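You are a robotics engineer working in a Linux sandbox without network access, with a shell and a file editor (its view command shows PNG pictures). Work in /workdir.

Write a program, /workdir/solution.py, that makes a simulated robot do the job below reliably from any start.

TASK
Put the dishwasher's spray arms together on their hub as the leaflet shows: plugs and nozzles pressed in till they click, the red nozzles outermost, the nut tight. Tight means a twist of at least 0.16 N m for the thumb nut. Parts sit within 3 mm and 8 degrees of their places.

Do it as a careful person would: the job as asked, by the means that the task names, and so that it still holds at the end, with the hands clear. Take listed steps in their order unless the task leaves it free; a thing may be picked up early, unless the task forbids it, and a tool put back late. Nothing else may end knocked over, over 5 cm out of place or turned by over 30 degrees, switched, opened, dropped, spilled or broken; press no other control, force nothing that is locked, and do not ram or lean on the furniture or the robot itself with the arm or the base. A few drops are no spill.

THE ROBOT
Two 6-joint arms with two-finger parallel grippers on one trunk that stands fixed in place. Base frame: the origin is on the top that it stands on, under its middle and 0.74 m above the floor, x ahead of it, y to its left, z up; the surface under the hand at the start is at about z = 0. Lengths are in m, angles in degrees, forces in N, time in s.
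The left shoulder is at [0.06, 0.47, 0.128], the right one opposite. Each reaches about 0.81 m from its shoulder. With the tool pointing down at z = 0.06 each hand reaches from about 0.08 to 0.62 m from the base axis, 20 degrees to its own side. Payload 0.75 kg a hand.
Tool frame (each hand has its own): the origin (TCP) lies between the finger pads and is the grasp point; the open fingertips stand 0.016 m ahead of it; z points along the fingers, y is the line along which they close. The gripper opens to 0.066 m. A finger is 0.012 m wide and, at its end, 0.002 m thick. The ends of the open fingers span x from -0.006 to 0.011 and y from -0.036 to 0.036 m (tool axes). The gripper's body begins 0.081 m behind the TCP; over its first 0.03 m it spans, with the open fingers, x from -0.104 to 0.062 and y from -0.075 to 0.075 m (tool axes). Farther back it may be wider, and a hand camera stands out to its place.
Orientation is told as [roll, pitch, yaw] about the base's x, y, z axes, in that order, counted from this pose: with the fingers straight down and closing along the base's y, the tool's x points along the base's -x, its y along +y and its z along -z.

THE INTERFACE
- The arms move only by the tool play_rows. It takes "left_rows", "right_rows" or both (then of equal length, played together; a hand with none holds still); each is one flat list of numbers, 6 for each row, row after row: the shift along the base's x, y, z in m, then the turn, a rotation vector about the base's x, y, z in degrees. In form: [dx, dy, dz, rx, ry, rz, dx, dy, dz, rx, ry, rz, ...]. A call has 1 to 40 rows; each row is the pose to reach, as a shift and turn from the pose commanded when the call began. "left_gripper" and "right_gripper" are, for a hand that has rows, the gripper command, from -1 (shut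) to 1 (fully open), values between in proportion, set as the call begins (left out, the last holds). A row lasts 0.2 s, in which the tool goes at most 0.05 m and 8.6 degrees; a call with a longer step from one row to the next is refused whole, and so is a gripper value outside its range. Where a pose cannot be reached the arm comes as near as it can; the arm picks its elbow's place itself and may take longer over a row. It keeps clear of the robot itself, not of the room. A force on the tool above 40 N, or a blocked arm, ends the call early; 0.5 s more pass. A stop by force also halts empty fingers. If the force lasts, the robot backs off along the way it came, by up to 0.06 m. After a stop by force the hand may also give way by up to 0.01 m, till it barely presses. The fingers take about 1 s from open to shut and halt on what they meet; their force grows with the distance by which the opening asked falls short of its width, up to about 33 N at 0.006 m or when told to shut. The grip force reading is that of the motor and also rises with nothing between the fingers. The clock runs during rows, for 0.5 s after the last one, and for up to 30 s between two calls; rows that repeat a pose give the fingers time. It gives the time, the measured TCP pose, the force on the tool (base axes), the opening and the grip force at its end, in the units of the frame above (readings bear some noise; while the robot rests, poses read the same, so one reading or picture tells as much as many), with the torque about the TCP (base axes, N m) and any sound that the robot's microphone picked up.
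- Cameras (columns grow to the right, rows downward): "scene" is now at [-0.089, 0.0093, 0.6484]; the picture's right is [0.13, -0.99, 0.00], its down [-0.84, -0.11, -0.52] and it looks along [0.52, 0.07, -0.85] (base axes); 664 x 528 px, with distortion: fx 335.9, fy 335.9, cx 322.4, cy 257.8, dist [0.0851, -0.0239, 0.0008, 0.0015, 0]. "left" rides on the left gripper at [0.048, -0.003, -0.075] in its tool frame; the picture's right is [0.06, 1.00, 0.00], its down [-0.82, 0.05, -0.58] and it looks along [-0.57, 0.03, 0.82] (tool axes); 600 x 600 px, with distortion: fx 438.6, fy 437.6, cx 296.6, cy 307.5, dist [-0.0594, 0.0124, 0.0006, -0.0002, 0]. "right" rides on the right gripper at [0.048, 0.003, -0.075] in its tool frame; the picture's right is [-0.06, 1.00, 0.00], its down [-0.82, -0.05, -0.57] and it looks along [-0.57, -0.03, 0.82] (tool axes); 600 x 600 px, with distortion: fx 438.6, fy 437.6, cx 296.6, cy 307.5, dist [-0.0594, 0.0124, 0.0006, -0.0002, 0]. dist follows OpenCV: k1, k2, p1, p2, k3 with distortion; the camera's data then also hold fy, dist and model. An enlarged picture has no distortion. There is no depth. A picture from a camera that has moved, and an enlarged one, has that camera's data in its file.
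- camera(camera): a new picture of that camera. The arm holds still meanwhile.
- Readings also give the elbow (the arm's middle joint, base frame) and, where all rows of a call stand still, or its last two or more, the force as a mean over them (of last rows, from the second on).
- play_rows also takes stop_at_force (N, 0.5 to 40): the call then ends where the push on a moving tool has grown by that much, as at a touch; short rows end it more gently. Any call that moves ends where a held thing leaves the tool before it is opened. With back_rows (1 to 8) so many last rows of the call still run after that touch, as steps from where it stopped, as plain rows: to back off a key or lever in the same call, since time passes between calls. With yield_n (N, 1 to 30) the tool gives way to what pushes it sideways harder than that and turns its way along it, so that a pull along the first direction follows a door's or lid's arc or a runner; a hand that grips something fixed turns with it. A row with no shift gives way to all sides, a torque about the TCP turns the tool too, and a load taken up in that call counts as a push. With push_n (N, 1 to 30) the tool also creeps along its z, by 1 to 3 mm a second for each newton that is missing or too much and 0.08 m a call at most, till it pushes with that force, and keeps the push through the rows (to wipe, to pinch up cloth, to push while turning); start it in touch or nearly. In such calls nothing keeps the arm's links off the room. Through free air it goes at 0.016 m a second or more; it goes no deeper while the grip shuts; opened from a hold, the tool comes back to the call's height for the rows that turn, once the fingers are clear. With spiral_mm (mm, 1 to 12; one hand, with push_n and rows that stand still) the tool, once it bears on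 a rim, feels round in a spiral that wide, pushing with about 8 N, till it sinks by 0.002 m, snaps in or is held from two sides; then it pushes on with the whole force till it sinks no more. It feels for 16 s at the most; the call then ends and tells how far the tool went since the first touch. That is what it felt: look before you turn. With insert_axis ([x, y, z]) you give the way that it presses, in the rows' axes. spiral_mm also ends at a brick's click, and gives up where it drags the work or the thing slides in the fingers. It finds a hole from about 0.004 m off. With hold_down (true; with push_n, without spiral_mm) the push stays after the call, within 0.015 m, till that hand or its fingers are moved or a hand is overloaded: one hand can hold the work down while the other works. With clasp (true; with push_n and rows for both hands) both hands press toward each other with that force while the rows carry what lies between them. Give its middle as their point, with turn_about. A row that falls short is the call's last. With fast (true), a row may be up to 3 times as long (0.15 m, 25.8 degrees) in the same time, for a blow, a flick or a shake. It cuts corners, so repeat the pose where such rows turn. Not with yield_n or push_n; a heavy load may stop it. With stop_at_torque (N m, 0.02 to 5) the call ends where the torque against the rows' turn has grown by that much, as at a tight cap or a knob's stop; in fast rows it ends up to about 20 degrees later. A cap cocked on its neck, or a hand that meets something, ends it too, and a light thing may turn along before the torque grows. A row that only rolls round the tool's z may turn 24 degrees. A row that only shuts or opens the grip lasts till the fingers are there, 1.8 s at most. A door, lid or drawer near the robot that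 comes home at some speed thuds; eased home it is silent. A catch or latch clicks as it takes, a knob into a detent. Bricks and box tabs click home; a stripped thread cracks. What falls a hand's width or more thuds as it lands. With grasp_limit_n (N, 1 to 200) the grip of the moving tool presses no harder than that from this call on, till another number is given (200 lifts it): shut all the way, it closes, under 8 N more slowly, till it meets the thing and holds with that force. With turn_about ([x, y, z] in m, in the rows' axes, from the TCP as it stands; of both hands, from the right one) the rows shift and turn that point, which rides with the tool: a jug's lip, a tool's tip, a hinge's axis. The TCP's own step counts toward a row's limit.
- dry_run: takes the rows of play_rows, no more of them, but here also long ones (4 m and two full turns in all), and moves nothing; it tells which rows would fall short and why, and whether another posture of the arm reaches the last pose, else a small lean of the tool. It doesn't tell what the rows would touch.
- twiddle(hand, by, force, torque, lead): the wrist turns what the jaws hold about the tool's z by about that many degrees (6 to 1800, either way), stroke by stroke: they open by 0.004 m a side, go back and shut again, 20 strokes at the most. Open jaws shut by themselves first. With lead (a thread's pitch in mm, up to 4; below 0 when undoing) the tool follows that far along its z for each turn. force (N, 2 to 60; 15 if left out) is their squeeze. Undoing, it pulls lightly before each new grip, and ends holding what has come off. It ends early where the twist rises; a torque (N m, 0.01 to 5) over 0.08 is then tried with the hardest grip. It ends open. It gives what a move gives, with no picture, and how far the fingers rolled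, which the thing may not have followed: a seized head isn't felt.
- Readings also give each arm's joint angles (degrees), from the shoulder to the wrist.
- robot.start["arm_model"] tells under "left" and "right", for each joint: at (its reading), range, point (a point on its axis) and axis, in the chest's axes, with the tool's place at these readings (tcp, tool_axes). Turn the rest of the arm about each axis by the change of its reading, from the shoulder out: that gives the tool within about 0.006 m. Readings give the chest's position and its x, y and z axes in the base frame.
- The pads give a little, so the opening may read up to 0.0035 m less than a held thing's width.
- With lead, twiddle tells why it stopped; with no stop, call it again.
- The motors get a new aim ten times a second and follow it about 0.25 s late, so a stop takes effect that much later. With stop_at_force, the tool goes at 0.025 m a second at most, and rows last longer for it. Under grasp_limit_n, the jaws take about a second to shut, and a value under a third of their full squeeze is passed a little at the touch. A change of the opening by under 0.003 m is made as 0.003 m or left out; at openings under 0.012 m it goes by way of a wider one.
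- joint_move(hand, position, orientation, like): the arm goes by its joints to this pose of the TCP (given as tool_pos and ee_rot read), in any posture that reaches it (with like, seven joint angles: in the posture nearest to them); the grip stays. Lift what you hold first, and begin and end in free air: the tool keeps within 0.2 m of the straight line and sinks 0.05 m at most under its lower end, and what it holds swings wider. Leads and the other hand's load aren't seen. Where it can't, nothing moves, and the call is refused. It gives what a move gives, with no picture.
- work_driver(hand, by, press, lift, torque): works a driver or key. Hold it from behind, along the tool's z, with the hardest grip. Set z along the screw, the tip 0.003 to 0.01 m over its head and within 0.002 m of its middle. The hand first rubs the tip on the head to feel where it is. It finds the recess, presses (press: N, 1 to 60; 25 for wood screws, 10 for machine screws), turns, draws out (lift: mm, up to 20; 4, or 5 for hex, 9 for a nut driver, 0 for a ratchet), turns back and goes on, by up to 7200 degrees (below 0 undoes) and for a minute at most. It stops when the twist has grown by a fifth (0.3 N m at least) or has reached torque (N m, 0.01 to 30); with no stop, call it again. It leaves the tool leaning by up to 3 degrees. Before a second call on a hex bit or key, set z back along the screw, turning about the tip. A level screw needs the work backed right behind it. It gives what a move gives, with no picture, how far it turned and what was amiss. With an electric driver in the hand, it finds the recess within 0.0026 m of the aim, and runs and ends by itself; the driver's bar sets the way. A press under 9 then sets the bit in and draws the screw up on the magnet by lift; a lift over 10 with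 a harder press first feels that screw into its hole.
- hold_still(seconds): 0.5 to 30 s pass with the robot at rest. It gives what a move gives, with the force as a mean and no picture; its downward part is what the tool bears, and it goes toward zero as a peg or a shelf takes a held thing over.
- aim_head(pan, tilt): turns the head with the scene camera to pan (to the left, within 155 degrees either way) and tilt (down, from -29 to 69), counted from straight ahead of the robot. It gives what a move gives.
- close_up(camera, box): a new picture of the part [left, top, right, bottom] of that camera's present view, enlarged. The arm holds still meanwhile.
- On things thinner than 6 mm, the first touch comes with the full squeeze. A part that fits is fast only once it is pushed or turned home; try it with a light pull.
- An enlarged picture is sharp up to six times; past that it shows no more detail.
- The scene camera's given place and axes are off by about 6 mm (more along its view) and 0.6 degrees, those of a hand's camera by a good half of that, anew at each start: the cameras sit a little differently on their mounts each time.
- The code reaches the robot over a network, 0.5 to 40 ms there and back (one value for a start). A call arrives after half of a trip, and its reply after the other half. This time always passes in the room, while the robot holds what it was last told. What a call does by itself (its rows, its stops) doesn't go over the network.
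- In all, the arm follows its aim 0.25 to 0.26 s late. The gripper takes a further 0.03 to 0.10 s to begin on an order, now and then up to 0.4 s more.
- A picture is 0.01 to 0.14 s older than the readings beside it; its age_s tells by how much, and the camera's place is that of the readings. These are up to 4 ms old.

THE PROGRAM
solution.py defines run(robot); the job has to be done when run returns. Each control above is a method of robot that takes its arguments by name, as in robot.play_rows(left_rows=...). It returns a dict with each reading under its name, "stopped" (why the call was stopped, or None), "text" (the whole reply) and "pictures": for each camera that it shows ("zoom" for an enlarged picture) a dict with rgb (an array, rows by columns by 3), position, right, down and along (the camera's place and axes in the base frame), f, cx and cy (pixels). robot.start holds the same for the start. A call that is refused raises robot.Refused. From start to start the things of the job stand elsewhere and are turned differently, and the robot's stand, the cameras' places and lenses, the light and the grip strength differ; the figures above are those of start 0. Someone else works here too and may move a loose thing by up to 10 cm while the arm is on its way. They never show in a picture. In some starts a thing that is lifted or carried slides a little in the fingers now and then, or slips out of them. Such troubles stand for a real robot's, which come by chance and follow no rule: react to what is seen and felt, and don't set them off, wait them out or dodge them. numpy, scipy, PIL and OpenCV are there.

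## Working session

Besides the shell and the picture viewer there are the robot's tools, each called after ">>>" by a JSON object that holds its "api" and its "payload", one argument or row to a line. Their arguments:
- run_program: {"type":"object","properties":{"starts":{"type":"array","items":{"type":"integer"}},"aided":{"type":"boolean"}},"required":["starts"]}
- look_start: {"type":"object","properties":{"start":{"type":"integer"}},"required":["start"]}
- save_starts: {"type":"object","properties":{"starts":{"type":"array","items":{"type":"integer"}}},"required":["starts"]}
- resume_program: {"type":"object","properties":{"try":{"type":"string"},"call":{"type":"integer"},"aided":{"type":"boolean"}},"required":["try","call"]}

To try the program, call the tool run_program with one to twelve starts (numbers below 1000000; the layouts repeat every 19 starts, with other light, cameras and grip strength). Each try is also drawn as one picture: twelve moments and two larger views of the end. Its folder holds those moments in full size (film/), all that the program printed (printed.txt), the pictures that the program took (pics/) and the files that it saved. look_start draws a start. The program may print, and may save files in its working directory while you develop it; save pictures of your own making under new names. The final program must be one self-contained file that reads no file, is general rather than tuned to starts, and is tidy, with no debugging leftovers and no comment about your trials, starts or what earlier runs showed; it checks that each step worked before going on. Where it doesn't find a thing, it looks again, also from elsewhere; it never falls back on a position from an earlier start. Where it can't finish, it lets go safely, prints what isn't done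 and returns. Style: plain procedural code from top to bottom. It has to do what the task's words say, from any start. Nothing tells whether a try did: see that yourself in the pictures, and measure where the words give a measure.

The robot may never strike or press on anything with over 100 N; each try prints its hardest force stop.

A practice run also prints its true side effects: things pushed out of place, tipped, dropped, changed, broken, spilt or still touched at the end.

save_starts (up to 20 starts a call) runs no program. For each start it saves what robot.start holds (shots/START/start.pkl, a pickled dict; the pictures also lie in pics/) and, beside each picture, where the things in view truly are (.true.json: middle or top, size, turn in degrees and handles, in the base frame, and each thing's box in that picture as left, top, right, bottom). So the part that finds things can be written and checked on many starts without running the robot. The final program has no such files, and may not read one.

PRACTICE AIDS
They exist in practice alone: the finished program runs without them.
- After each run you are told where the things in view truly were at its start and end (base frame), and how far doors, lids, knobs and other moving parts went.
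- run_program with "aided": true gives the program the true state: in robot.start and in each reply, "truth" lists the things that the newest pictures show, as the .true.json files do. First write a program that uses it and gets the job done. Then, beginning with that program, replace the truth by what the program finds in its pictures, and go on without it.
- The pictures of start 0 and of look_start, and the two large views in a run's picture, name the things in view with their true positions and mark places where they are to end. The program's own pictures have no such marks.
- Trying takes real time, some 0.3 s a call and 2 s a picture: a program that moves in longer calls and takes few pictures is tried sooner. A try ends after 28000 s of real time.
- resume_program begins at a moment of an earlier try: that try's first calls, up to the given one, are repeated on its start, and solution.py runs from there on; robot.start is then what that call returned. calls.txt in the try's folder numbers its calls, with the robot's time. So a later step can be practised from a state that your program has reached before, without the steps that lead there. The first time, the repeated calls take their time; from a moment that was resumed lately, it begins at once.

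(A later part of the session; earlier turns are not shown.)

```bash
cd /workdir/src; cat a_base.py b_shapes.py c_see.py
```

```text
"""Put the dishwasher's spray arms together on their hub.

Lengths are in mm, angles in degrees and poses are 4 x 4 matrices in the base frame.
"""
from contextlib import suppress
from itertools import product

import cv2
import numpy as np
from numpy.linalg import inv, norm
from scipy.optimize import least_squares
from scipy.spatial import KDTree
from scipy.spatial.transform import Rotation


class Trouble(Exception):
    """A step did not come out as it should."""


job = {}
arms = {}
things = []


# ---------------------------------------------------------------- geometry

def turn(x=0.0, y=0.0, z=0.0):
    return cv2.Rodrigues(np.radians([x, y, z]))[0]


def pose(place=(0, 0, 0), axes=np.eye(3)):
    T = np.eye(4)
    T[:3, :3], T[:3, 3] = axes, place
    return T


def nudge(change):
    return pose(change[:3], turn(*change[3:]))


def change_of(T):
    """The shift and rotation vector of a pose that is well short of a half turn."""
    axis = (T[[2, 0, 1], [1, 2, 0]] - T[[1, 2, 0], [2, 0, 1]]) / 2
    angle = np.arctan2(norm(axis), (T[0, 0] + T[1, 1] + T[2, 2] - 1) / 2)
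    return np.concatenate([T[:3, 3], axis * np.degrees(angle) / max(norm(axis), 1e-12)])


def apply(T, points):
    return np.asarray(points, float) @ T[:3, :3].T + T[:3, 3]


def raised(T, height):
    return pose((0, 0, height)) @ T


def heading(vector):
    return np.degrees(np.arctan2(vector[1], vector[0]))


def wrap(angle, period=360):
    return (angle + period / 2) % period - period / 2


def tilt_of(T):
    return np.degrees(np.arccos(np.clip(T[2, 2], -1, 1)))


def on_its_side(T):
    return 45 < tilt_of(T) < 135


def cheapest(options):
    """Of pairs of a cost and a choice, the one that costs least."""
    return min(options, key=lambda option: option[0], default=(np.inf, None))


# ---------------------------------------------------------------- what the parts look like

def make_shape(profile, rims=(), circles=(), faces=(), boxes=(), **facts):
    """A part that stands on its origin: a turned profile of (radius, height), more circles on
    its axis (rims) or elsewhere, flat outlines (faces) and solid boxes."""
    points, tangents = [], []
    for x, z, radius in [*[(0, z, radius) for radius, z in [*profile, *rims]], *circles]:
        ring = circle(1, count=int(np.clip(3 * radius, 12, 90)))
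        points.append([x, 0, z] + radius * ring)
        tangents.append(np.cross([0, 0, 1], ring))
    for corners in faces:
        for a, b in zip(corners, np.roll(corners, 1, axis=0)):
            along, tangent = along_line(a, b)
            points.append(along)
            tangents.append(tangent)
    cones = [(*a, *b) for a, b in zip(profile, profile[1:]) if b[1] > a[1]]
    radius, height = np.max(profile, axis=0)
    solids = [np.vstack([circle(r0, z0), circle(r1, z1)]) for r0, z0, r1, z1 in cones]
    solids += [np.array(np.meshgrid(*zip(low, high))).reshape(3, -1).T for low, high in boxes]
    return dict(points=np.vstack(points), tangents=np.vstack(tangents), cones=cones, boxes=boxes, solids=solids,
                radius=radius, height=height, step=np.clip(radius / 12, 1.5, 3)) | facts


def circle(radius, z=0, count=16):
    angles = np.linspace(0, 2 * np.pi, count, endpoint=False)
    return np.c_[radius * np.cos(angles), radius * np.sin(angles), np.full(count, z)]


def along_line(a, b):
    length = norm(b - a)
    count = int(np.clip(length / 1.5, 1, 60))
    parts = (np.arange(count)[:, None] + 0.5) / count
    return a + parts * (b - a), np.tile((b - a) / length, (count, 1))


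def rectangle(length, width, x, z, angle=0):
    corners = np.array([[1, 1, 0], [-1, 1, 0], [-1, -1, 0], [1, -1, 0]]) * [length / 2, width / 2, 0]
    return apply(pose((x, 0, z), turn(z=angle)), corners)


def spray_arm(length, width, bottom, top, boss, holes, hole_radius, slots=(), **facts):
    return make_shape(
        [(boss[0], 0.4), boss], [(8.7, boss[1])],
        circles=[(side * x, top, hole_radius) for x in holes for side in (1, -1)],
        faces=[rectangle(length, width, 0, z) for z in (bottom, top)]
        + [rectangle(4, 18, side * x, top + 0.5, angle) for x, angle in slots for side in (1, -1)],
        boxes=[((-length / 2, -width / 2, bottom), (length / 2, width / 2, top))],
        boss=make_shape([(boss[0], 0), boss], [(8.7, boss[1])], colour="steel", grip=boss[1]),
        colour="steel", zone="left", **facts)


def push_fit(stem, head, rims=(), **facts):
    """A plug or nozzle, and its head alone, which is all that shows while it stands in a hole."""
    return make_shape(stem + head, rims, head=make_shape(head, rims, **facts), entry=head[0][1], zone="right", **facts)


def finger_corners(width, side):
    corners = np.array([[-25.25, 6.5, -50], [-1.7, 0.07, 16.33], [8.36, 0.07, 16.06],
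                        [8.36, 1.6, 16.06], [21.3, 31.4, -50]])
    return (corners + [0, width / 2, 0]) * [1, side, 1]


def finger_shape(width):
    edges = [along_line(c[k], c[k + 1]) for c in (finger_corners(width, 1), finger_corners(width, -1))
             for k in (0, 1, 3)]
    return dict(points=np.vstack([e[0] for e in edges]), tangents=np.vstack([e[1] for e in edges]),
                cones=[], boxes=[], radius=30, grip=0)


NOZZLE = [(3.7, 0), (5.1, 1.5), (5.1, 10.1)], [(8.47, 10.1), (8.47, 21.65), (5.53, 24.9)], [(1.45, 24.9)]
HUB_FOOT = [(75, 3), (75, 11.7), (73, 13.6), (49.9, 13.6), (25.65, 29.2), (25.65, 49)]
SPINDLE = [(6.96, 49), (6.96, 128.6), (5.05, 130.8), (3.8, 130.8), (3.8, 143), (3, 144.8)]
SPINDLE_TOP, SPINDLE_STEP = 145, 130
STUD = make_shape([(radius, z - SPINDLE_TOP) for radius, z in SPINDLE[1:]], grip=0)

# grip is the height of the middle of a grip on the part, tips that of the fingertips in it, entry how far
# above its seat it first meets what it goes on, and ripple how far its rim waves in and out.
SHAPES = {
    "hub": make_shape(HUB_FOOT + SPINDLE, colour="steel", zone="middle", grip=0),
    "wide arm": spray_arm(280, 35.9, 4.5, 21.8, (24.95, 27.7), [118], 9.15, [(42, 20), (64, -20), (86, 35)],
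                          height=28, grip=15, tips=6),
    "narrow arm": spray_arm(270, 21.95, 3.4, 18.8, (19.87, 21.66), [48, 84, 120], 5.28, height=22, grip=12, tips=4),
    "ring": make_shape([(23.9, 0.45), (23.9, 8.45)], [(7.25, 8.2)], colour="white", zone="left",
                       height=9, grip=5, tips=1.5, reversible=True),
    "spacer": make_shape([(15.86, 0.45), (15.86, 19.55)], [(8.68, 19.6)], colour="black", zone="left",
                         height=20, grip=10, tips=3, reversible=True),
    "nut": make_shape([(11, 0), (11, 7.4), (16.4, 7.4), (16.4, 18.05)], [(4.4, 18.05)], colour="black", zone="right",
                      height=19, grip=12, tips=6.5, entry=14, ripple=0.47),
    "plug": push_fit([(7.6, 0), (9, 1.5), (9, 10.9)], [(13.72, 10.9), (13.72, 22.26), (12.65, 23.9)],
                     colour="yellow", grip=17, tips=13),
    "red nozzle": push_fit(*NOZZLE, colour="red", grip=16.5, tips=12.5),
    "white nozzle": push_fit(*NOZZLE, colour="white", grip=16.5, tips=12.5),
}

# The leaflet's order: each part, what it goes on, and its place along and above that.
LEAFLET = [
    ("ring", "hub", 0, 49),
    ("wide arm", "hub", 0, 58),
    *[("plug", "wide arm", x, 11.5) for x in (118, -118)],
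    ("spacer", "hub", 0, 86),
    ("narrow arm", "hub", 0, 106),
    ("nut", "narrow arm", 0, 25),
    *[("white nozzle", "narrow arm", x, 9.8) for x in (48, -48, 84, -84)],
    *[("red nozzle", "narrow arm", x, 9.8) for x in (120, -120)],
]


# ---------------------------------------------------------------- finding shapes in pictures

def make_view(picture, T):
    """An undistorted picture with its camera's pose, a mask of its usable part and what stands in the way."""
    rgb = np.ascontiguousarray(picture["rgb"])
    f = np.array([picture["f"], picture.get("fy", picture["f"])])
    centre = np.array([picture["cx"], picture["cy"]])
    if picture.get("dist") is not None:
        lens = np.array([[f[0], 0, centre[0]], [0, f[1], centre[1]], [0, 0, 1]])
        maps = cv2.initUndistortRectifyMap(lens, np.array(picture["dist"]), None, lens, rgb.shape[1::-1], cv2.CV_32FC1)
        rgb = cv2.remap(rgb, *maps, cv2.INTER_CUBIC, borderMode=cv2.BORDER_REPLICATE)
    free = np.zeros(rgb.shape[:2], np.uint8)
    free[4:-4, 4:-4] = 1
    return dict(rgb=rgb, f=f, centre=centre, T=T, free=free, others=[], riders=[], heads=[], maps={}, lenient=False,
                soft=cv2.GaussianBlur(16 * np.sqrt(rgb.astype(np.float32) + 8), (0, 0), 0.8))


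def covered(view, solids):
    """The view without what these convex clouds of points hide."""
    free = view["free"].copy()
    for points in solids:
        hull = cv2.convexHull(np.clip(project(view, points), -5000, 5000).astype(np.int32))
        cv2.fillConvexPoly(free, hull, 0)
        cv2.polylines(free, [hull], True, 0, int(view["f"][0] / 80))
    return dict(view, free=free)


def project(view, points):
    local = (points - view["T"][:3, 3]) @ view["T"][:3, :3]
    return local[..., :2] / np.maximum(local[..., 2:], 1) * view["f"] + view["centre"]


def sample(image, pixels):
    """An image's values at these pixels; those outside take the nearest border's."""
    at = np.clip(pixels + 0.5, 0, np.array(image.shape[1::-1]) - 1).astype(int)
    return image[at[..., 1], at[..., 0]]


def hidden_by(shape, points, eye, margin=-0.15):
    """Which of its own points a shape hides from the eye."""
    ray = eye - points
    ray[np.abs(ray) < 1e-6] = 1e-6
    hidden = np.zeros(len(points), bool)
    for r0, z0, r1, z1 in shape["cones"]:
        ends = (np.array([[z0 - margin], [z1 + margin]]) - points[:, 2]) / ray[:, 2]
        first, last = np.maximum(ends.min(0), 0), np.minimum(ends.max(0), 1)
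        slope = (r1 - r0) / (z1 - z0)
        radius = r0 + margin * np.hypot(1, slope) + slope * (points[:, 2] - z0)
        a = (ray[:, :2] ** 2).sum(1) - (slope * ray[:, 2]) ** 2
        b = (points[:, :2] * ray[:, :2]).sum(1) - radius * slope * ray[:, 2]
        c = (points[:, :2] ** 2).sum(1) - radius ** 2
        t = np.array([first, last, np.clip(-b / np.maximum(a, 1e-9), first, last)])
        hidden |= (first < last) & ((a * t * t + 2 * b * t + c).min(0) < 0)
    for low, high in shape["boxes"]:
        ends = (np.array([[low], [high]]) + [[[-margin]], [[margin]]] - points) / ray
        hidden |= np.maximum(ends.min(0).max(1), 0) < np.minimum(ends.max(0).min(1), 1)
    return hidden


def edges_of(shape, T, eye):
    """Points and tangents of a shape's edges at this pose, with the lines where it curves away from the eye."""
    eye, edges = apply(inv(T), eye), [(shape["points"], shape["tangents"])]
    for r0, z0, r1, z1 in shape["cones"]:
        cosine = (r0 + (r1 - r0) / (z1 - z0) * (eye[2] - z0)) / max(norm(eye[:2]), 1e-6)
        for side in (1, -1) if abs(cosine) < 0.98 else ():
            out = turn(z=heading(eye) + side * np.degrees(np.arccos(cosine)))[:, 0]
            edges.append(along_line(r0 * out + [0, 0, z0], r1 * out + [0, 0, z1]))
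    points, tangents = map(np.vstack, zip(*edges))
    return apply(T, points), tangents @ T[:3, :3].T


def outline(view, shape, T):
    """The visible edge points of a shape and the heads on it, with their pixels and normals in the picture."""
    eye, own = apply(inv(T), view["T"][:3, 3]), (shape, np.eye(4))
    points, tangents = map(np.vstack, zip(*[edges_of(*part, eye) for part in (own, *view["heads"])]))
    for solid, place in own, *view["riders"], *[(other, inv(T) @ place) for other, place in view["others"]]:
        seen = ~hidden_by(solid, apply(inv(place), points), apply(inv(place), eye))
        points, tangents = points[seen], tangents[seen]
    pixels = project(view, apply(T, points))
    along = project(view, apply(T, points + 0.1 * tangents)) - pixels
    normals = along[:, ::-1] * [1, -1] / np.maximum(norm(along, axis=1, keepdims=True), 1e-9)
    return points, pixels, normals


def edges_across(view, pixels, normals, reach):
    """Offsets and strengths of the picture's edges on a line across each outline point."""
    steps = np.arange(-reach - 2, reach + 3, dtype=np.float32)
    lines = pixels[:, None] + steps[:, None] * normals[:, None]
    sideways = (normals[:, ::-1] * [1, -1])[:, None]
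    profile = sum(cv2.remap(view["soft"], (lines + k * sideways).astype(np.float32), None, cv2.INTER_LINEAR,
                            borderMode=cv2.BORDER_REPLICATE) for k in (-1.5, 0, 1.5)) / 3
    slope = norm(profile[:, 2:] - profile[:, :-2], axis=2) / 2
    before, here, after = slope[:, :-2], slope[:, 1:-1], slope[:, 2:]
    offsets = steps[2:-2] + np.clip((before - after) / np.minimum(2 * (before - 2 * here + after), -1e-6), -0.5, 0.5)
    peaks = (here >= before) & (here > after) & (here > 2)
    return offsets, np.where(peaks, np.minimum(here / 25, 1) ** 0.7, 0)


def fit(view, shape, guess, spread, reaches=(8, 5, 3, 2)):
    """Pull a guessed pose onto the picture's edges. spread tells how far off it may be: sideways, in height,
    in tilt and in turn. Gives the pose, the share of its edges that were found, and their weight."""
    T, pivot = guess, pose((0, 0, shape["grip"]))
    scaled = np.kron(np.eye(2), guess[:3, :3]) / np.repeat(spread, (2, 1, 2, 1))[:, None]
    trust = scaled.T @ scaled
    ripple = min(shape.get("ripple", 0) * view["f"][0] / norm((guess - view["T"])[:3, 3]), 4)
    for reach in np.add(reaches, round(ripple)):
        points, pixels, normals = outline(view, shape, T)
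        free = sample(view["free"], pixels) > 0
        if free.sum() < 12:
            return dict(T=guess, share=0.0, count=0)
        points, pixels, normals = points[free], pixels[free], normals[free]
        offsets, strengths = edges_across(view, pixels, normals, reach)
        local = inv(view["T"]) @ T
        depth = apply(local, points)[:, 2:]
        pull = np.c_[normals * view["f"], -(normals * (pixels - view["centre"])).sum(1)] / depth @ local[:3, :3]
        J = np.c_[pull, np.radians(np.cross(points - pivot[:3, 3], pull))]
        back = change_of(inv(T @ pivot) @ guess @ pivot)
        step, rows = np.zeros(6), np.arange(len(J))
        for width in np.maximum(reach / 2 * 0.85 ** np.arange(6), 0.7 + ripple):
            votes = strengths * np.exp(-0.5 * ((offsets - (J @ step)[:, None]) / width) ** 2)
            best = votes.argmax(1)
            weighted = J.T * votes[rows, best] / width ** 2
            step = np.linalg.solve(weighted @ J + trust, weighted @ offsets[rows, best] + trust @ back)
        T = T @ pivot @ nudge(step) @ inv(pivot)
    found = (strengths[rows, best] > 0) & (np.abs(offsets[rows, best] - J @ step) < 1.2 + ripple)
    return dict(T=T, share=found.mean(), count=found.sum(), weight=weighted @ J)


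def edge_maps(view, shrink):
    """For eight directions, how much each pixel looks like an edge that faces that way."""
    if shrink not in view["maps"]:
        small = cv2.resize(view["soft"], None, fx=1 / shrink, fy=1 / shrink, interpolation=cv2.INTER_AREA)
        gx, gy = (cv2.Sobel(small, cv2.CV_32F, k, 1 - k) / 8 for k in (1, 0))
        xx, xy, yy = (cv2.transform(g, np.ones((1, 3))) for g in (gx * gx, gx * gy, gy * gy))
        strength = (xx + yy) / (xx + yy + 25)
        size = np.hypot(xx - yy, 2 * xy) + 1e-6
        maps = []
        for angle in np.arange(8, dtype=np.float32) * np.pi / 4:
            facing = 0.5 + ((xx - yy) * np.cos(angle) + 2 * xy * np.sin(angle)) / (2 * size)
            maps.append(cv2.GaussianBlur(strength * (facing * facing * facing - 0.3), (0, 0), 0.8))
        view["maps"][shrink] = np.array(maps)
    return view["maps"][shrink]


def colour_mask(view, colour):
    if colour not in view["maps"]:
        r, g, b = cv2.split(cv2.blur(view["rgb"], (3, 3)).astype(np.float32) + 4)
        blue = (b > 1.3 * r) & (g > 1.1 * r)
        bright = np.maximum(r, b)
        yellow = (g > 1.5 * b) & (g > 0.55 * r)
        red = (r > 1.7 * g) & (r > 1.7 * b) & ~yellow
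        plain = ~(yellow | red | (b > 1.45 * r))
        view["maps"].update(blue=blue, tray=blue & (g > 0.55 * np.percentile(g[blue], 75) if blue.any() else blue), yellow=yellow, red=red, black=(bright < 95) & ~red & (b - r < 38),
                            white=plain & (bright > 110), steel=plain)
    return view["maps"][colour]


def colour_share(view, shape, T, shifts):
    """How much of the shape's body has its colour, for each of these shifts of its pose.
    A lenient view gives the benefit of the doubt to what is out of sight."""
    body = circle(0.65 * shape["radius"], shape["grip"], 8)
    allowed = np.where(view["free"], colour_mask(view, shape["colour"]), view["lenient"])
    return sample(allowed, project(view, apply(T, body) + shifts[:, None])).mean(1)


def edge_scores(view, shape, T, shifts):
    """How well the shape's edges meet the picture's, for each of these shifts of its pose."""
    middle = pose(shifts.mean(0)) @ T
    points, pixels, normals = outline(view, shape, middle)
    if len(points) < 12:
        return np.zeros(len(shifts))
    every = slice(None, None, len(points) // 200 + 1)
    distance = np.percentile(norm(apply(middle, points) - view["T"][:3, 3], axis=1), 25)
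    shrink = max(1, round(shape["step"] * view["f"][0] / distance / 1.5))
    maps = edge_maps(view, shrink)
    pixels = project(view, apply(T, points[every]) + shifts[:, None])
    at = np.clip((pixels + 0.5) / shrink, 0, np.array(maps.shape[:0:-1]) - 1).astype(int)
    facing = np.round(heading(normals[every].T) / 22.5).astype(int) % 8
    free = sample(view["free"], pixels)
    return (maps[facing, at[..., 1], at[..., 0]] * free).mean(1) / np.sqrt(free.mean(1) + 0.01)


def grid(low, high, step):
    x, y = np.meshgrid(*[np.arange(a, b + step, step) for a, b in zip(low, high)])
    return np.c_[x.ravel(), y.ravel(), np.zeros(x.size)]


def search(view, shape, rests, places, count=1, apart=None):
    """The likeliest poses, well apart, of a shape that lies in one of these ways at one of these places."""
    hits, apart = [], apart or 1.8 * shape["radius"]
    for number, T in enumerate(rests):
        if number == 0 or abs(T[2, 2] - rests[number - 1][2, 2]) > 0.1:
            shifts = places[colour_share(view, shape, T, places) > 0.45]
            corners = apply(T, shape["points"][::len(shape["points"]) // 20])
            shifts = shifts[sample(view["free"], project(view, corners + shifts[:, None])).mean(1) > 0.08]
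            tiles = (shifts - places.min(0)) // (0.25 * view["T"][2, 3]) @ [1, 1000, 0]
        for key in np.unique(tiles):
            some = shifts[tiles == key]
            scores = edge_scores(view, shape, T, some)
            hits += [(scores[k], pose(some[k]) @ T) for k in peaks(scores, some, apart, count)]
    middles = np.array([apply(T, [0, 0, shape["grip"]]) for _, T in hits])
    return [hits[k] for k in peaks(np.array([score for score, _ in hits]), middles, apart, count)]


def peaks(scores, places, apart, count):
    scores, best = scores.copy(), []
    while len(best) < count and len(scores) and scores.max() > 0.02:
        best.append(scores.argmax())
        scores[norm(places - places[best[-1]], axis=1) < apart] = 0
    return best
```

```bash
cd /workdir/src; cat d_arm.py
```

```text
# ---------------------------------------------------------------- the arms

DOWN = np.diag([-1.0, 1.0, -1.0])
TIP = np.array([3.3, 0.0, 16.2])
JOINTS = [0, 1, 3, 4, 5, 6]
FRICTION = np.array([0.18, 0.52, 0.45, 0.2, 0.22, 0.25])
STIFFNESS = np.array([43.0, 265.0, 227.0, 10.0, 37.0, 10.0])
TOO_SMALL = np.array([0.25, 0.15, 0.25, 0, 0, 0.5])
TRAVEL_HEIGHT = 185
FULL_OPENING = 66


def read_pose(reply, name):
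    axes = Rotation.from_euler("xyz", reply[name + "_ee_rot"], degrees=True).as_matrix()
    return pose(1000 * np.array(reply[name + "_tool_pos"]), axes @ DOWN)


def camera_pose(picture):
    axes = np.stack([picture["right"], picture["down"], picture["along"]], 1)
    return pose(1000 * np.array(picture["position"]), Rotation.from_matrix(axes).as_matrix())


def set_up_arm(name, start):
    """An arm's 'error' holds its joint offsets, its base's shift and its camera's misfit;
    'scene_shift' leads from where the scene camera sees things on its side to where the arm finds them."""
    model = start["arm_model"][name]
    shoulder, elbow, wrist = 1000 * np.array(model["point"])[[1, 3, 5]]
    upper = elbow - shoulder
    outward = turn(z=heading(wrist - shoulder))[:, 0]
    return dict(
        name=name, shoulder=shoulder + 1000 * np.array(start["chest position"]),
        links=(norm(upper), norm(wrist - elbow), norm(1000 * np.array(model["tcp"]) - wrist)),
        rise=heading([upper @ outward, upper[2]]) + model["at"][1],
        range=np.array(model["range"])[JOINTS], error=np.zeros(15), aim=None, held=None, calibrated=False,
        slack=np.c_[np.zeros(6), FRICTION], slack_doubt=np.tile(np.diag([0.15, 0.13]) ** 2, (6, 1, 1)),
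        mount=inv(read_pose(start, name)) @ camera_pose(start["pictures"][name]), scene_shift=np.zeros(3))


def take_readings(reply):
    for name, arm in arms.items():
        arm["q"] = inverse(arm, read_pose(reply, name))
        arm["width"], arm["angles"] = 1000 * reply[name + "_width"], list(reply[name + "_joint angles"])
    return reply


def order(arm, control, **arguments):
    """Call a control that moves this arm. After a stop, its commanded pose is no longer known."""
    try:
        reply = take_readings(getattr(job["robot"], control)(**arguments))
    except job["robot"].Refused as refusal:
        raise Trouble(f"a move of the {arm['name']} arm was refused: {refusal}")
    if any(word in str(reply.get("heard")) for word in ("snap", "click")):
        job["clicked"] = True
    if reply["stopped"]:
        arm["aim"] = None
        raise Trouble(f"the {arm['name']} arm was stopped: {reply['stopped']}")
    return reply


def forward(arm, q):
    upper, fore, hand = arm["links"]
    base = turn(z=-q[0])
    elbow = base @ turn(y=q[1] + q[2] - 90)
    axes = elbow @ turn(x=-q[3]) @ turn(y=q[4]) @ turn(x=-q[5]) @ turn(y=90)
    place = upper * (base @ turn(y=q[1] - arm["rise"]))[:, 0] + fore * elbow[:, 0]
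    return pose(arm["shoulder"] + place + hand * axes[:, 2], axes)


def inverse(arm, T):
    upper, fore, hand = arm["links"]
    wrist = T[:3, 3] - hand * T[:3, 2] - arm["shoulder"]
    span = min(norm(wrist), upper + fore - 0.01)
    corners = np.array([upper ** 2 - fore ** 2 + span ** 2, span ** 2 - upper ** 2 - fore ** 2])
    lift, bend = np.degrees(np.arccos(np.clip(corners / (2 * upper * np.array([span, fore])), -1, 1)))
    slope = heading([norm(wrist[:2]), wrist[2]]) + lift
    q = np.array([-heading(wrist), arm["rise"] - slope, bend + 90 - arm["rise"], 0, 0, 0])
    M = turn(y=90 - q[1] - q[2]) @ turn(z=q[0]) @ T[:3, :3] @ turn(y=-90)
    q[3:] = heading([-M[2, 0], -M[1, 0]]), tilt_of(M[::-1, ::-1]), heading([M[0, 2], -M[0, 1]])
    if abs(q[3]) > 90:
        q[3:] = wrap(q[3] + 180), -q[4], wrap(q[5] + 180)
    return q


def tool_at(arm, q=None):
    """Where the tool truly is when the joints read q."""
    q = arm["q"] if q is None else q
    return pose(arm["error"][6:9]) @ forward(arm, q + arm["error"][:6])


def camera_at(arm, q):
    return tool_at(arm, q) @ arm["mount"] @ nudge(arm["error"][9:])


def joints_for(arm, T):
    return inverse(arm, pose(-arm["error"][6:9]) @ T) - arm["error"][:6]


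def reachable(arm, T, least_bend=36):
    """Inside the joints' ranges, off the wrist's dead point and with the elbow kept from the side walls."""
    q = joints_for(arm, T)
    inside = (q > arm["range"][:, 0] + 6) & (q < arm["range"][:, 1] - 6)
    elbow_out = 300 * np.sin(np.radians(-q[1])) * np.sin(np.radians(q[0])) * np.sign(arm["shoulder"][1])
    return bool(inside.all() and abs(q[0]) < 105 and least_bend < q[2] < 160 and abs(q[3]) < 80 and q[4] > 15
                and elbow_out < 55)


def jacobian(arm, q, point):
    """Shift of a point of the tool, and the tool's turn, for a degree of each joint."""
    T = tool_at(arm, q)
    columns = []
    for step in 0.01 * np.eye(6):
        moved = tool_at(arm, q + step)
        columns.append(np.r_[apply(moved, point) - apply(T, point), change_of(moved @ inv(T))[3:]])
    return 100 * np.array(columns).T


def sag(arm, q):
    """How far the arm's own weight pulls each joint past its command."""
    upper, fore = np.cos(np.radians([arm["rise"] - q[1], q[1] + q[2] - 90]))
    sideways = np.sin(np.radians(q[3])) * np.sin(np.radians(q[4])) * fore
    return np.array([0, 0.65 * upper + 0.54 * fore, 0.06 * upper + 0.5 * fore, -0.73 * sideways, 0, 0])


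def learn_slack(arm, offset, side):
    """Update each joint's bias and friction from where it came to rest beside its command."""
    for joint in np.flatnonzero(side):
        doubt, ways = arm["slack_doubt"][joint], np.array([1, -side[joint]])
        gain = doubt @ ways / (ways @ doubt @ ways + 0.2 ** 2)
        arm["slack"][joint] += gain * np.clip(offset[joint] - ways @ arm["slack"][joint], -0.5, 0.5)
        doubt -= np.outer(gain, ways @ doubt)
    arm["slack"][:, 1] = np.clip(arm["slack"][:, 1], 0.3 * FRICTION, 2 * FRICTION)


def rows_to(arm, aims):
    rows = [np.r_[(T - arm["aim"])[:3, 3] / 1000, change_of(T @ inv(arm["aim"]))[3:]] for T in aims]
    return {arm["name"] + "_rows": np.ravel(rows).tolist()}


def drive(arm, path, opening=None, push=None, touching=False, **options):
    """Play joint angles, a row each, making up for sag, friction and a push (N, one a row)."""
    name, start = arm["name"], arm["q"]
    steps = np.diff(np.vstack([start, path]), axis=0)
    travelled = np.abs(path[-1] - start).max()
    arm["slack"][:, 0] *= np.exp(-travelled / 40)
    arm["slack_doubt"] += np.diag([min(0.02 + 0.003 * travelled, 0.12), 0.005]) ** 2
    bias, friction = arm["slack"].T
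    commands, side = [], np.zeros(6)
    for q, step, force in zip(path, steps, np.zeros((len(path), 3)) if push is None else push):
        side = np.where(np.abs(step) > 0.002, np.sign(step), side) * (np.abs(steps).sum(0) > 0.04)
        give = 3.283 * force @ jacobian(arm, q, TIP)[:3] / STIFFNESS - sag(arm, q)
        commands.append(q + give - bias + friction * side)
    last = commands[-1]
    if not touching:
        commands += [last, last, last - friction * side]
    if opening is not None:
        options[name + "_gripper"] = gripper_command(opening)
    aims = within_row_limits(arm["aim"], [forward(arm, q) for q in commands])
    for first in range(0, len(aims), 40):
        reply = order(arm, "play_rows", **rows_to(arm, aims[first:first + 40]), **options)
        arm["aim"] = aims[first:first + 40][-1]
    if not touching:
        if np.abs(arm["q"] - path[-1]).max() > 3.5:
            arm["aim"] = None
            raise Trouble(f"the {name} arm did not get to where it was sent")
        learn_slack(arm, arm["q"] - last + give, side)
    return reply


def gripper_command(opening):
    return float(np.clip(2 * opening / FULL_OPENING - 1, -1, 1))


def set_fingers(arm, opening):
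    order(arm, "play_rows", **{arm["name"] + "_rows": [0] * 6, arm["name"] + "_gripper": gripper_command(opening)})


def roll(arm, angle):
    """Turn the wrist alone, clockwise as seen from behind; gives the twist that it then bears."""
    parts = np.linspace(0, angle, int(abs(angle) / 23.5) + 2)[1:]
    rows = [np.r_[0, 0, 0, part * arm["aim"][:3, 2]] for part in parts]
    reply = order(arm, "play_rows", **{arm["name"] + "_rows": np.ravel(rows).tolist()})
    arm["aim"] = arm["aim"] @ pose(axes=turn(z=angle))
    lag = arm["q"][5] - inverse(arm, arm["aim"])[5]
    return (np.radians(lag) * STIFFNESS[5] - arm["aim"][:3, 2] @ reply[arm["name"] + "_wrist_torque"]) / 2


def take_command(arm):
    """Rows count from the commanded pose, which is not read out: a short move by the joints sets it."""
    q = joints_for(arm, raised(tool_at(arm), 15))
    aim = forward(arm, np.clip(q, arm["range"][:, 0] + 6, arm["range"][:, 1] - 6))
    angles = Rotation.from_matrix(aim[:3, :3] @ DOWN).as_euler("xyz", degrees=True)
    order(arm, "joint_move", hand=arm["name"], position=(aim[:3, 3] / 1000).tolist(), orientation=angles.tolist(),
          like=arm["angles"])
    arm["aim"] = aim


def within_row_limits(start, aims):
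    rows = []
    for T in aims:
        change = change_of(inv(start) @ T)
        count = int(max(norm(change[:3]) / 49, norm(change[3:]) / 8.4)) + 1
        rows += [start @ nudge(change * k / count) for k in range(1, count + 1)]
        start = T
    return rows


def round_shoulder(arm, T):
    """A pose as bearing, distance and height from the shoulder, and three turns of the tool."""
    offset = T[:3, 3] - arm["shoulder"]
    axes = Rotation.from_matrix(turn(z=-heading(offset)) @ T[:3, :3] @ DOWN)
    return np.r_[heading(offset), norm(offset[:2]), offset[2], axes.as_euler("XYZ", degrees=True)]


def from_shoulder(arm, numbers):
    bearing = turn(z=numbers[0])
    axes = bearing @ Rotation.from_euler("XYZ", numbers[3:], degrees=True).as_matrix() @ DOWN
    return pose(arm["shoulder"] + bearing @ [numbers[1], 0, numbers[2]], axes)


def between(arm, start, goal, stride):
    """Poses that lead round the shoulder from start to goal and ease in at the end."""
    a, b = round_shoulder(arm, start), round_shoulder(arm, goal)
    length = norm([np.radians(b[0] - a[0]) * max(a[1], b[1]), *(b - a)[1:3]])
    angle = norm(b[3:] - a[3:] + [0, 0, b[0] - a[0]])
    strides = max(length / stride, angle / 7.5)
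    weights = [0.5] + [1] * int(np.ceil(strides - 1.15)) + [0.5, 0.15] if length > 3 or angle > 3 else [1, 0.3]
    return [from_shoulder(arm, a + (b - a) * part) for part in np.cumsum(weights) / sum(weights)]


def spare_small_moves(arm, goal, point):
    """The pose near goal that brings the point there without tiny moves of the sticky joints."""
    q = joints_for(arm, goal)
    free = np.abs(q - arm["q"]) >= TOO_SMALL
    weights = np.array([1, 1, 0.4, 0.6, 0.6, 0.3])
    J = jacobian(arm, q, point) * weights[:, None]
    change = np.where(free, 0, arm["q"] - q)
    change[free] = np.linalg.lstsq(J[:, free], -J @ change, rcond=None)[0]
    return tool_at(arm, q + change)


def move(arm, *goals, stride=42, point=TIP, **options):
    """Move the tool through these poses."""
    start, poses = tool_at(arm), []
    for goal in (*goals[:-1], spare_small_moves(arm, goals[-1], point)):
        poses += between(arm, start, goal, stride)
        start = goal
    return drive(arm, [joints_for(arm, T) for T in poses], **options)


def travel(arm, goal, height=TRAVEL_HEIGHT, **options):
    """Go up, across at a height that clears the work, and down to the goal."""
    start = tool_at(arm)
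    corners = [raised(T, height - apply(T, TIP)[2]) for T in (start, goal) if apply(T, TIP)[2] < height - 5]
    return move(arm, *corners, goal, **options)


def backed_off(T, distance):
    """A grip's pose drawn back, halfway between its own line and the steepest way that its fingers allow."""
    way = np.array([0, 0, 1]) - T[2, 1] * T[:3, 1] - T[:3, 2]
    return pose(distance * way / norm(way)) @ T


def clears_own_base(arm, T, opening):
    """For a grip close to the shoulder, ask the robot whether the arm gets there with its fingers this far open."""
    inward = (arm["shoulder"] - T[:3, 3]) * [1, 1, 0]
    if norm(inward) > 240 or arm["held"]:
        return True
    if abs(arm["width"] - opening) > 3:
        set_fingers(arm, opening)
    poses = between(arm, tool_at(arm), backed_off(T, 150), 60)[::2] + [backed_off(T, 30), pose(3 * inward / norm(inward)) @ T]
    aims = [forward(arm, joints_for(arm, T)) for T in poses]
    return "every row is in reach" in job["robot"].dry_run(**rows_to(arm, aims))["text"]


def tool_pose(tip, yaw, lean=0.0):
    """The fingertips at tip, closing level across the heading yaw and leaning toward it."""
    return pose(tip, turn(z=yaw) @ turn(y=-lean) @ DOWN) @ pose(-TIP)


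def bearing_of(arm, place):
    return heading(np.asarray(place)[:2] - arm["shoulder"][:2])


def park(arm):
    goal = tool_pose([*(arm["shoulder"][:2] + [270, 0]), 240], 0)
    if norm((tool_at(arm) - goal)[:3, 3]) > 40:
        travel(arm, goal, opening=None if arm["held"] else FULL_OPENING)


def make_room_for(arm):
    for other in arms.values():
        if other is not arm:
            park(other)
```

```bash
cd /workdir/src; cat e_look.py
```

```text
# ---------------------------------------------------------------- finding the parts

ZONES = {"left": ((110, 60), (560, 580)), "middle": ((110, -250), (560, 250)), "right": ((110, -620), (560, -80)),
         "near": ((-30, -340), (130, 340))}
TRAY_FLOOR = 4.75


def photo(arm):
    picture = job["robot"].camera(camera=arm["name"])["pictures"][arm["name"]]
    return make_view(picture, camera_at(arm, arm["q"]))


def known_things(*but):
    return [thing for thing in things if thing["T"] is not None and all(thing is not other for other in but)]


def the(kind):
    return next(thing for thing in things if thing["kind"] == kind)


def shift_thing(thing, T):
    """Note a thing's new pose; what sits on it goes along."""
    for other in things:
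        if other["base"] is thing:
            shift_thing(other, T @ inv(thing["T"]) @ other["T"])
    thing["T"] = T


def seat_of(thing):
    return the(thing["goes on"])["T"] @ thing["seat"]


def middle_of(thing):
    return apply(thing["T"], [0, 0, thing["shape"]["grip"]])


def past_fingers(view, arm):
    return covered(view, [apply(tool_at(arm), finger_corners(arm["width"], side)) for side in (1, -1)])


def in_doubt(thing):
    """Whether a part has been picked up and is now neither in a hand nor known to be on its seat."""
    return "came from" in thing and not thing["base"] and all(thing is not arm["held"] for arm in arms.values())


def rides_on(thing, base):
    return bool(thing["base"]) and (thing["base"] is base or rides_on(thing["base"], base))


def view_for(view, thing):
    """A view of a thing with what is in the way: the things near it and those that ride on it.
    The heads of its finished plugs or nozzles count as its own edges."""
    near = [other for other in known_things(thing) if norm((middle_of(other) - middle_of(thing))[:2]) < 170]
    riders = [other for other in near if rides_on(other, thing)]
    return dict(view, lenient=True,
                others=[(other["shape"], other["T"]) for other in near if not rides_on(other, thing)],
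                riders=[(other["shape"], inv(thing["T"]) @ other["T"]) for other in riders],
                heads=[(other["shape"]["head"], other["seat"]) for other in riders
                       if other["base"] is thing and other["done"] and "head" in other["shape"]])


def square_up():
    """Note the hub as upright and the finished parts as square on their seats. The spray arms keep their turn."""
    for thing in known_things():
        if thing["done"]:
            place = seat_of(thing)[:3, 3] if thing["base"] else thing["T"][:3, 3] * [1, 1, 0]
            shift_thing(thing, pose(place, turn(z=heading(thing["T"][:3, 0]))))


def spun(T, shape, angles):
    """The pose turned about the upright line through the shape's middle."""
    middle = apply(T, [0, 0, shape["grip"]])
    return [pose(middle, turn(z=angle)) @ pose(-middle) @ T for angle in angles]


def tumbles_of(shape):
    """The other ways in which a small part can rest on the origin: on its side or on its head."""
    lying = pose((0, 0, shape["radius"]), turn(y=90)) @ pose((0, 0, -shape["grip"]))
    head_down = [] if shape.get("reversible") else [pose((0, 0, shape["height"]), turn(y=180))]
    return spun(lying, shape, range(0, 360, 15)) + head_down


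def lowest_point(shape, T):
    return T[2, 3] + min(0, shape["height"] * T[2, 2]) - shape["radius"] * norm(T[:2, 2])


def grounded(view, shape, T):
    """The pose slid along the line of sight until it rests on the tray or the table, whichever shows round it."""
    around = circle(shape["radius"] + 4, count=24) + apply(T, [0, 0, shape["grip"]]) * [1, 1, 0] + [0, 0, 3]
    pixels = project(view, around)
    seen = ~hidden_by(shape, apply(inv(T), around), apply(inv(T), view["T"][:3, 3]), 1) & (sample(view["free"], pixels) > 0)
    floor = TRAY_FLOOR * (sample(colour_mask(view, "blue"), pixels[seen]).sum() > 0.6 * seen.sum())
    ray = apply(T, [0, 0, shape["grip"]]) - view["T"][:3, 3]
    return pose(ray / ray[2] * (floor - lowest_point(shape, T))) @ T


def best_match(view, shape, hits, spread, reaches):
    """Fit each hit and keep the best of those with enough edge in sight. A part on its side may rest askew."""
    best = dict(share=0.0, score=0.0)
    for score, T in hits:
        match = fit(view, shape, T, np.maximum(spread, np.multiply((0, 2, 4, 6), on_its_side(T))), reaches)
        if match["count"] >= 25 and match["share"] + score > best["share"] + best["score"]:
            best = dict(match, guess=T, score=score)
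    return best


def scan(view, thing, low, high):
    """The best match for a loose thing between these corners of the table, however it lies, and its quality.
    A part that was last handled may be on its seat after all, so that is left out."""
    shape, places = thing["shape"], grid(low, high, thing["shape"]["step"]) + [0, 0, 3]
    if thing["kind"] != "hub":
        others = known_things(thing) + [dict(other, T=pose(shift) @ seat_of(other)) for other in things
                                        if in_doubt(other) for shift in circle(9, count=6)]
        view = covered(view, [apply(other["T"], solid) for other in others for solid in other["shape"]["solids"]])
    elif thing["T"] is not None:
        view = dict(view_for(view, thing), others=[], lenient=False)
    if "boss" in shape:
        hits = [hit for _, T in search(view, shape["boss"], [np.eye(4)], places, 4)
                for hit in search(view, shape, spun(T, shape, np.arange(-90, 90, 1.5)), grid((-2, -2), (2, 2), 2))]
    else:
        hits = search(view, shape, [np.eye(4)], places, 4)
        if thing["kind"] != "hub" and max([0] + [score for score, _ in hits]) < 0.33:
            hits += search(view, shape, tumbles_of(shape), places, 4)
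    match = best_match(view, shape, hits, (3, 3, 2, 2), (4, 3, 2, 2))
    if match["share"] < 0.55 or match["score"] < 0.15:
        return 0, None
    return match["share"] + match["score"], grounded(view, shape, match["guess"])


def scene_views():
    """With the arms out of the way, a picture of the whole table and an enlarged one of each zone."""
    robot, views = job["robot"], {}
    for arm in arms.values():
        park(arm)
    picture = robot.camera(camera="scene")["pictures"]["scene"]
    whole = make_view(picture, camera_pose(picture))
    for name, (low, high) in ZONES.items():
        pixels = project(whole, np.array([[x, y, 20] for x, y in (low, high, (low[0], high[1]), (high[0], low[1]))]))
        box = np.clip([pixels.min(0), pixels.max(0)], 0, np.array(whole["free"].shape[::-1]) - 1)
        zoom = robot.close_up(camera="scene", box=box.ravel().astype(int).tolist())["pictures"]["zoom"]
        views[name] = make_view(zoom, camera_pose(zoom))
    return whole, views


def find_trays(view):
    """The outlines of the two biggest blue patches in the middle of the table."""
    places = grid((130, -620), (580, 620), 2) + [0, 0, 8]
    blue = sample(colour_mask(view, "tray"), project(view, places)).reshape(len(np.unique(places[:, 1])), -1)
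    patches = cv2.findContours(cv2.morphologyEx(blue.astype(np.uint8), cv2.MORPH_OPEN, np.ones((5, 5))),
                               cv2.RETR_EXTERNAL, cv2.CHAIN_APPROX_SIMPLE)[0]
    boxes = [cv2.boxPoints(cv2.minAreaRect(patch)) * 2 + [130, -620] for patch in sorted(patches, key=cv2.contourArea)[-2:]]
    return dict(zip(("right", "left"), sorted(boxes, key=lambda box: box[:, 1].mean())))


def survey():
    """With the scene camera, find the hub, the turn of the spray arms on it, and the loose parts."""
    whole, views = scene_views()
    loose = [thing for thing in things[1:] if not thing["base"] and all(thing is not arm["held"] for arm in arms.values())]
    for thing in loose:
        thing["T"] = None
    for thing in sorted([the("hub"), *loose], key=lambda thing: (in_doubt(thing), list(SHAPES).index(thing["kind"]))):
        found = scan(views[thing["shape"]["zone"]], thing, *ZONES[thing["shape"]["zone"]])
        for zone in ("middle", "near"):
            if found[0] < 1.05 and thing["kind"] != "hub":
                found = max(found, scan(views[zone], thing, *ZONES[zone]), key=lambda pair: pair[0])
        note("survey", thing["kind"], found[0], *(() if found[1] is None else (apply(found[1], [0, 0, thing["shape"]["grip"]]), tilt_of(found[1]))))
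        if found[1] is not None:
            shift_thing(thing, pose(arms["left" if found[1][1, 3] > 0 else "right"]["scene_shift"]) @ found[1])
            thing["doubt"] = 8
        if thing["kind"] == "hub":
            find_turns(views["middle"])
    if "fixtures" not in job:
        job["trays"] = find_trays(whole)
        job["fixtures"] = fixtures()


def find_turns(view):
    """The spray arms spin on the spindle; find how those that are on it point."""
    above = []
    for thing in (the("narrow arm"), the("wide arm")):
        if thing["base"]:
            shape, place = thing["shape"], thing["base"]["T"][:3, 3] + thing["seat"][:3, 3]
            level = pose(place, turn(z=heading(thing["T"][:3, 0])))
            for _, T in search(dict(view, others=above), shape, spun(level, shape, np.arange(-90, 90, 1.5)), grid((-4, -4), (4, 4), 2)):
                note("turn", thing["kind"], wrap(heading(T[:3, 0]) - heading(thing["T"][:3, 0])), _)
                shift_thing(thing, pose(place, T[:3, :3]))
                thing["seat"] = inv(thing["base"]["T"]) @ thing["T"]
            above = [(shape, thing["T"])]


def hunt(thing):
    """Look all over the table for a missing thing with the hands' cameras, until it is found."""
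    for arm in sorted(arms.values(), key=lambda arm: arm["name"] != thing["hand"]):
        make_room_for(arm)
        for x, y in (200, 100), (380, 130), (200, 300), (400, 330), (330, 480), (80, 200):
            target = np.array([x, y * np.sign(arm["shoulder"][1]), 0])
            travel(arm, viewpoint(arm, target, 10, 0, 0, 15), opening=None if arm["held"] else FULL_OPENING)
            quality, T = scan(past_fingers(photo(arm), arm), thing, target[:2] - 160, target[:2] + 160)
            note("hunt", thing["kind"], target, quality, None if T is None else T[:3, 3])
            if quality > 1:
                shift_thing(thing, T)
                return


def sight(view, thing, window, spread, heights=(0,)):
    """Look for a thing within window of where it was and as it lay."""
    shape, T, view = thing["shape"], thing["T"], view_for(view, thing)
    if tilt_of(T) < 20:
        shape = shape.get("head", shape)
    angles = np.arange(-9, 9.1, 1.5) if "boss" in shape else (-12, 0, 12) if on_its_side(T) else (0,)
    rests = [raised(rest, height) for rest in spun(T, shape, angles) for height in heights]
    hits = search(view, shape, rests, grid((-window, -window), (window, window), shape["step"]), 4, 6)
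    return best_match(view, shape, [(0, guess) for _, guess in [(0, T), *hits]], spread, (16, 12, 8, 5, 3, 2))


# ---------------------------------------------------------------- learning where the hands truly are

ERROR_SPREAD = np.array([1, 0.7, 0.7, 2, 2, 2, 8, 8, 3, 4, 4, 4, 0.4, 0.4, 0.4])
HUB_VIEWS = [(10, 0, 0, 18), (25, 20, 60, 12), (10, -15, 105, 22), (35, 0, 0, 10), (25, -20, -60, 22), (10, 15, -105, 14)]
TRAY_VIEWS = [(5, -12, -70, 15), (-5, 0, 0, 15), (10, 12, 70, 15)]


def viewpoint(arm, target, lean, side, roll, below):
    """A pose well above the work that shows the camera the target, as near to these angles as the arm gets."""
    changes = [(share, extra) for share in (1, 0.7, 0.4, 0) for extra in range(-30, 25, 6)]
    for share, extra in sorted(changes, key=lambda change: abs(change[1]) - 50 * change[0]):
        axes = turn(z=bearing_of(arm, target)) @ turn(x=share * side) @ turn(y=-lean - extra) @ turn(z=share * roll) @ DOWN
        ray = axes @ turn(y=-below)[:, 2]
        T = pose(target - axes @ arm["mount"][:3, 3] - 290 * ray, axes)
        T = pose(ray * min((TRAVEL_HEIGHT + 15 - apply(T, TIP)[2]) / ray[2], 0)) @ T
        if pose_cost(arm, T, job["fixtures"], 0, 0) < NO_ROOM / 2:
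            return T
    raise Trouble(f"the {arm['name']} hand cannot get a view of the work")


def sighting(view, shape, match):
    """What a match says of the shape's pose as the camera sees it, and how firmly."""
    seen = inv(view["T"]) @ match["T"] @ pose((0, 0, shape["grip"]))
    noise = inv(match["weight"] + 1e-6 * np.eye(6)) + np.diag([0.15, 0.15, 0.15, 0.1, 0.1, 0.1]) ** 2
    noise[:3, :3] += np.outer(inv(seen)[:3, 3], inv(seen)[:3, 3]) * (0.1 / shape["radius"]) ** 2
    return inv(seen), np.linalg.cholesky(inv(noise)).T


def sight_fingers(view, arm):
    """Match the fingers, first to the outline of what is black and then to the picture itself."""
    shape, spread = finger_shape(arm["width"]), (4, 4, 0.3, 0.3)
    black = np.dstack([cv2.GaussianBlur(200 * (view["rgb"].max(2) < 70).astype(np.float32), (0, 0), 1)] * 3)
    rough = fit(dict(view, soft=black), shape, tool_at(arm), spread, (40, 30, 20, 12, 8, 5, 3))
    match = fit(view, shape, rough["T"], spread, (2, 2))
    return [sighting(view, shape, match)] if match["share"] > 0.8 else []


def solve_errors(arm, marks, looks, fingers):
    """Fit the arm's errors and the places of the marks to all sightings; gives each sighting's misfit."""
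    def misfits(numbers):
        arm["error"] = numbers[:15]
        for mark, (x, y, angle) in zip(marks, numbers[15:].reshape(-1, 3)):
            mark["T"] = pose((x, y, 0)) @ spun(mark["first"], mark["shape"], [angle])[0]
        middles = [mark["T"] @ pose((0, 0, mark["shape"]["grip"])) for mark in marks]
        rows = [firmness @ change_of(back @ inv(arm["mount"] @ nudge(numbers[9:15]))) for back, firmness in fingers]
        for q, sightings in looks:
            camera = inv(camera_at(arm, q))
            rows += [firmness @ change_of(back @ camera @ middles[k]) for k, back, firmness in sightings]
        return np.concatenate([*rows, numbers / spreads])

    spreads = np.r_[ERROR_SPREAD, np.ravel([(mark["doubt"], mark["doubt"], 5) for mark in marks])]
    start = np.r_[arm["error"], np.ravel([(*(middle_of(mark) - middle_of(dict(mark, T=mark["first"])))[:2], 0) for mark in marks])]
    result = least_squares(misfits, start, x_scale=spreads, loss="soft_l1", f_scale=2, ftol=1e-3, max_nfev=25)
    return norm(misfits(result.x)[:-len(spreads)].reshape(-1, 6), axis=1)


def calibrate(arm):
    """Look at the fingers, the hub and the arm's own tray from several sides and fit the arm's errors to that."""
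    marks = [thing for thing in known_things() if thing["shape"]["zone"] in ("middle", arm["name"])]
    for mark in marks:
        mark["first"] = mark["T"]
    looks, fingers, arm["error"] = [], [], np.zeros(15)
    for number, angles in enumerate(HUB_VIEWS + TRAY_VIEWS):
        wanted = [0] if number < len(HUB_VIEWS) else range(1, len(marks))
        target = np.mean([middle_of(marks[k]) for k in wanted], axis=0) + [0, 0, 20]
        travel(arm, viewpoint(arm, target, *angles), opening=FULL_OPENING if number < len(HUB_VIEWS) else 40)
        view = photo(arm)
        fingers += sight_fingers(view, arm)
        looks.append((arm["q"], []))
        for k in wanted:
            window, heights = (50, range(-32, 33, 8)) if number < 2 else (20, (-8, 0, 8))
            match = sight(past_fingers(view, arm), marks[k], window, (10, 10, 3, 3), heights)
            if match["share"] > 0.55 and match["count"] > 40:
                looks[-1][1].append((k, *sighting(view, marks[k]["shape"], match)))
            elif k == 0:
                raise Trouble("the hub is not where it was")
        misfits = solve_errors(arm, marks, looks, fingers)
    note("calibrated", arm["name"], arm["error"], misfits)
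    agreed = misfits[len(fingers):] < 11
    if len(fingers) < 3 or agreed[:len(HUB_VIEWS)].sum() < len(HUB_VIEWS) - 1 or agreed.sum() < len(HUB_VIEWS) + 4:
        raise Trouble(f"the {arm['name']} hand's views do not agree")
    for mark in marks:
        mark["doubt"] = 1
    arm["scene_shift"][:2] = np.median([(mark["T"] - mark["first"])[:2, 3] for mark in marks[1:]], axis=0)
    job["trays"][arm["name"]] += arm["scene_shift"][:2]
    job["fixtures"] = fixtures()
    arm["calibrated"] = True
```

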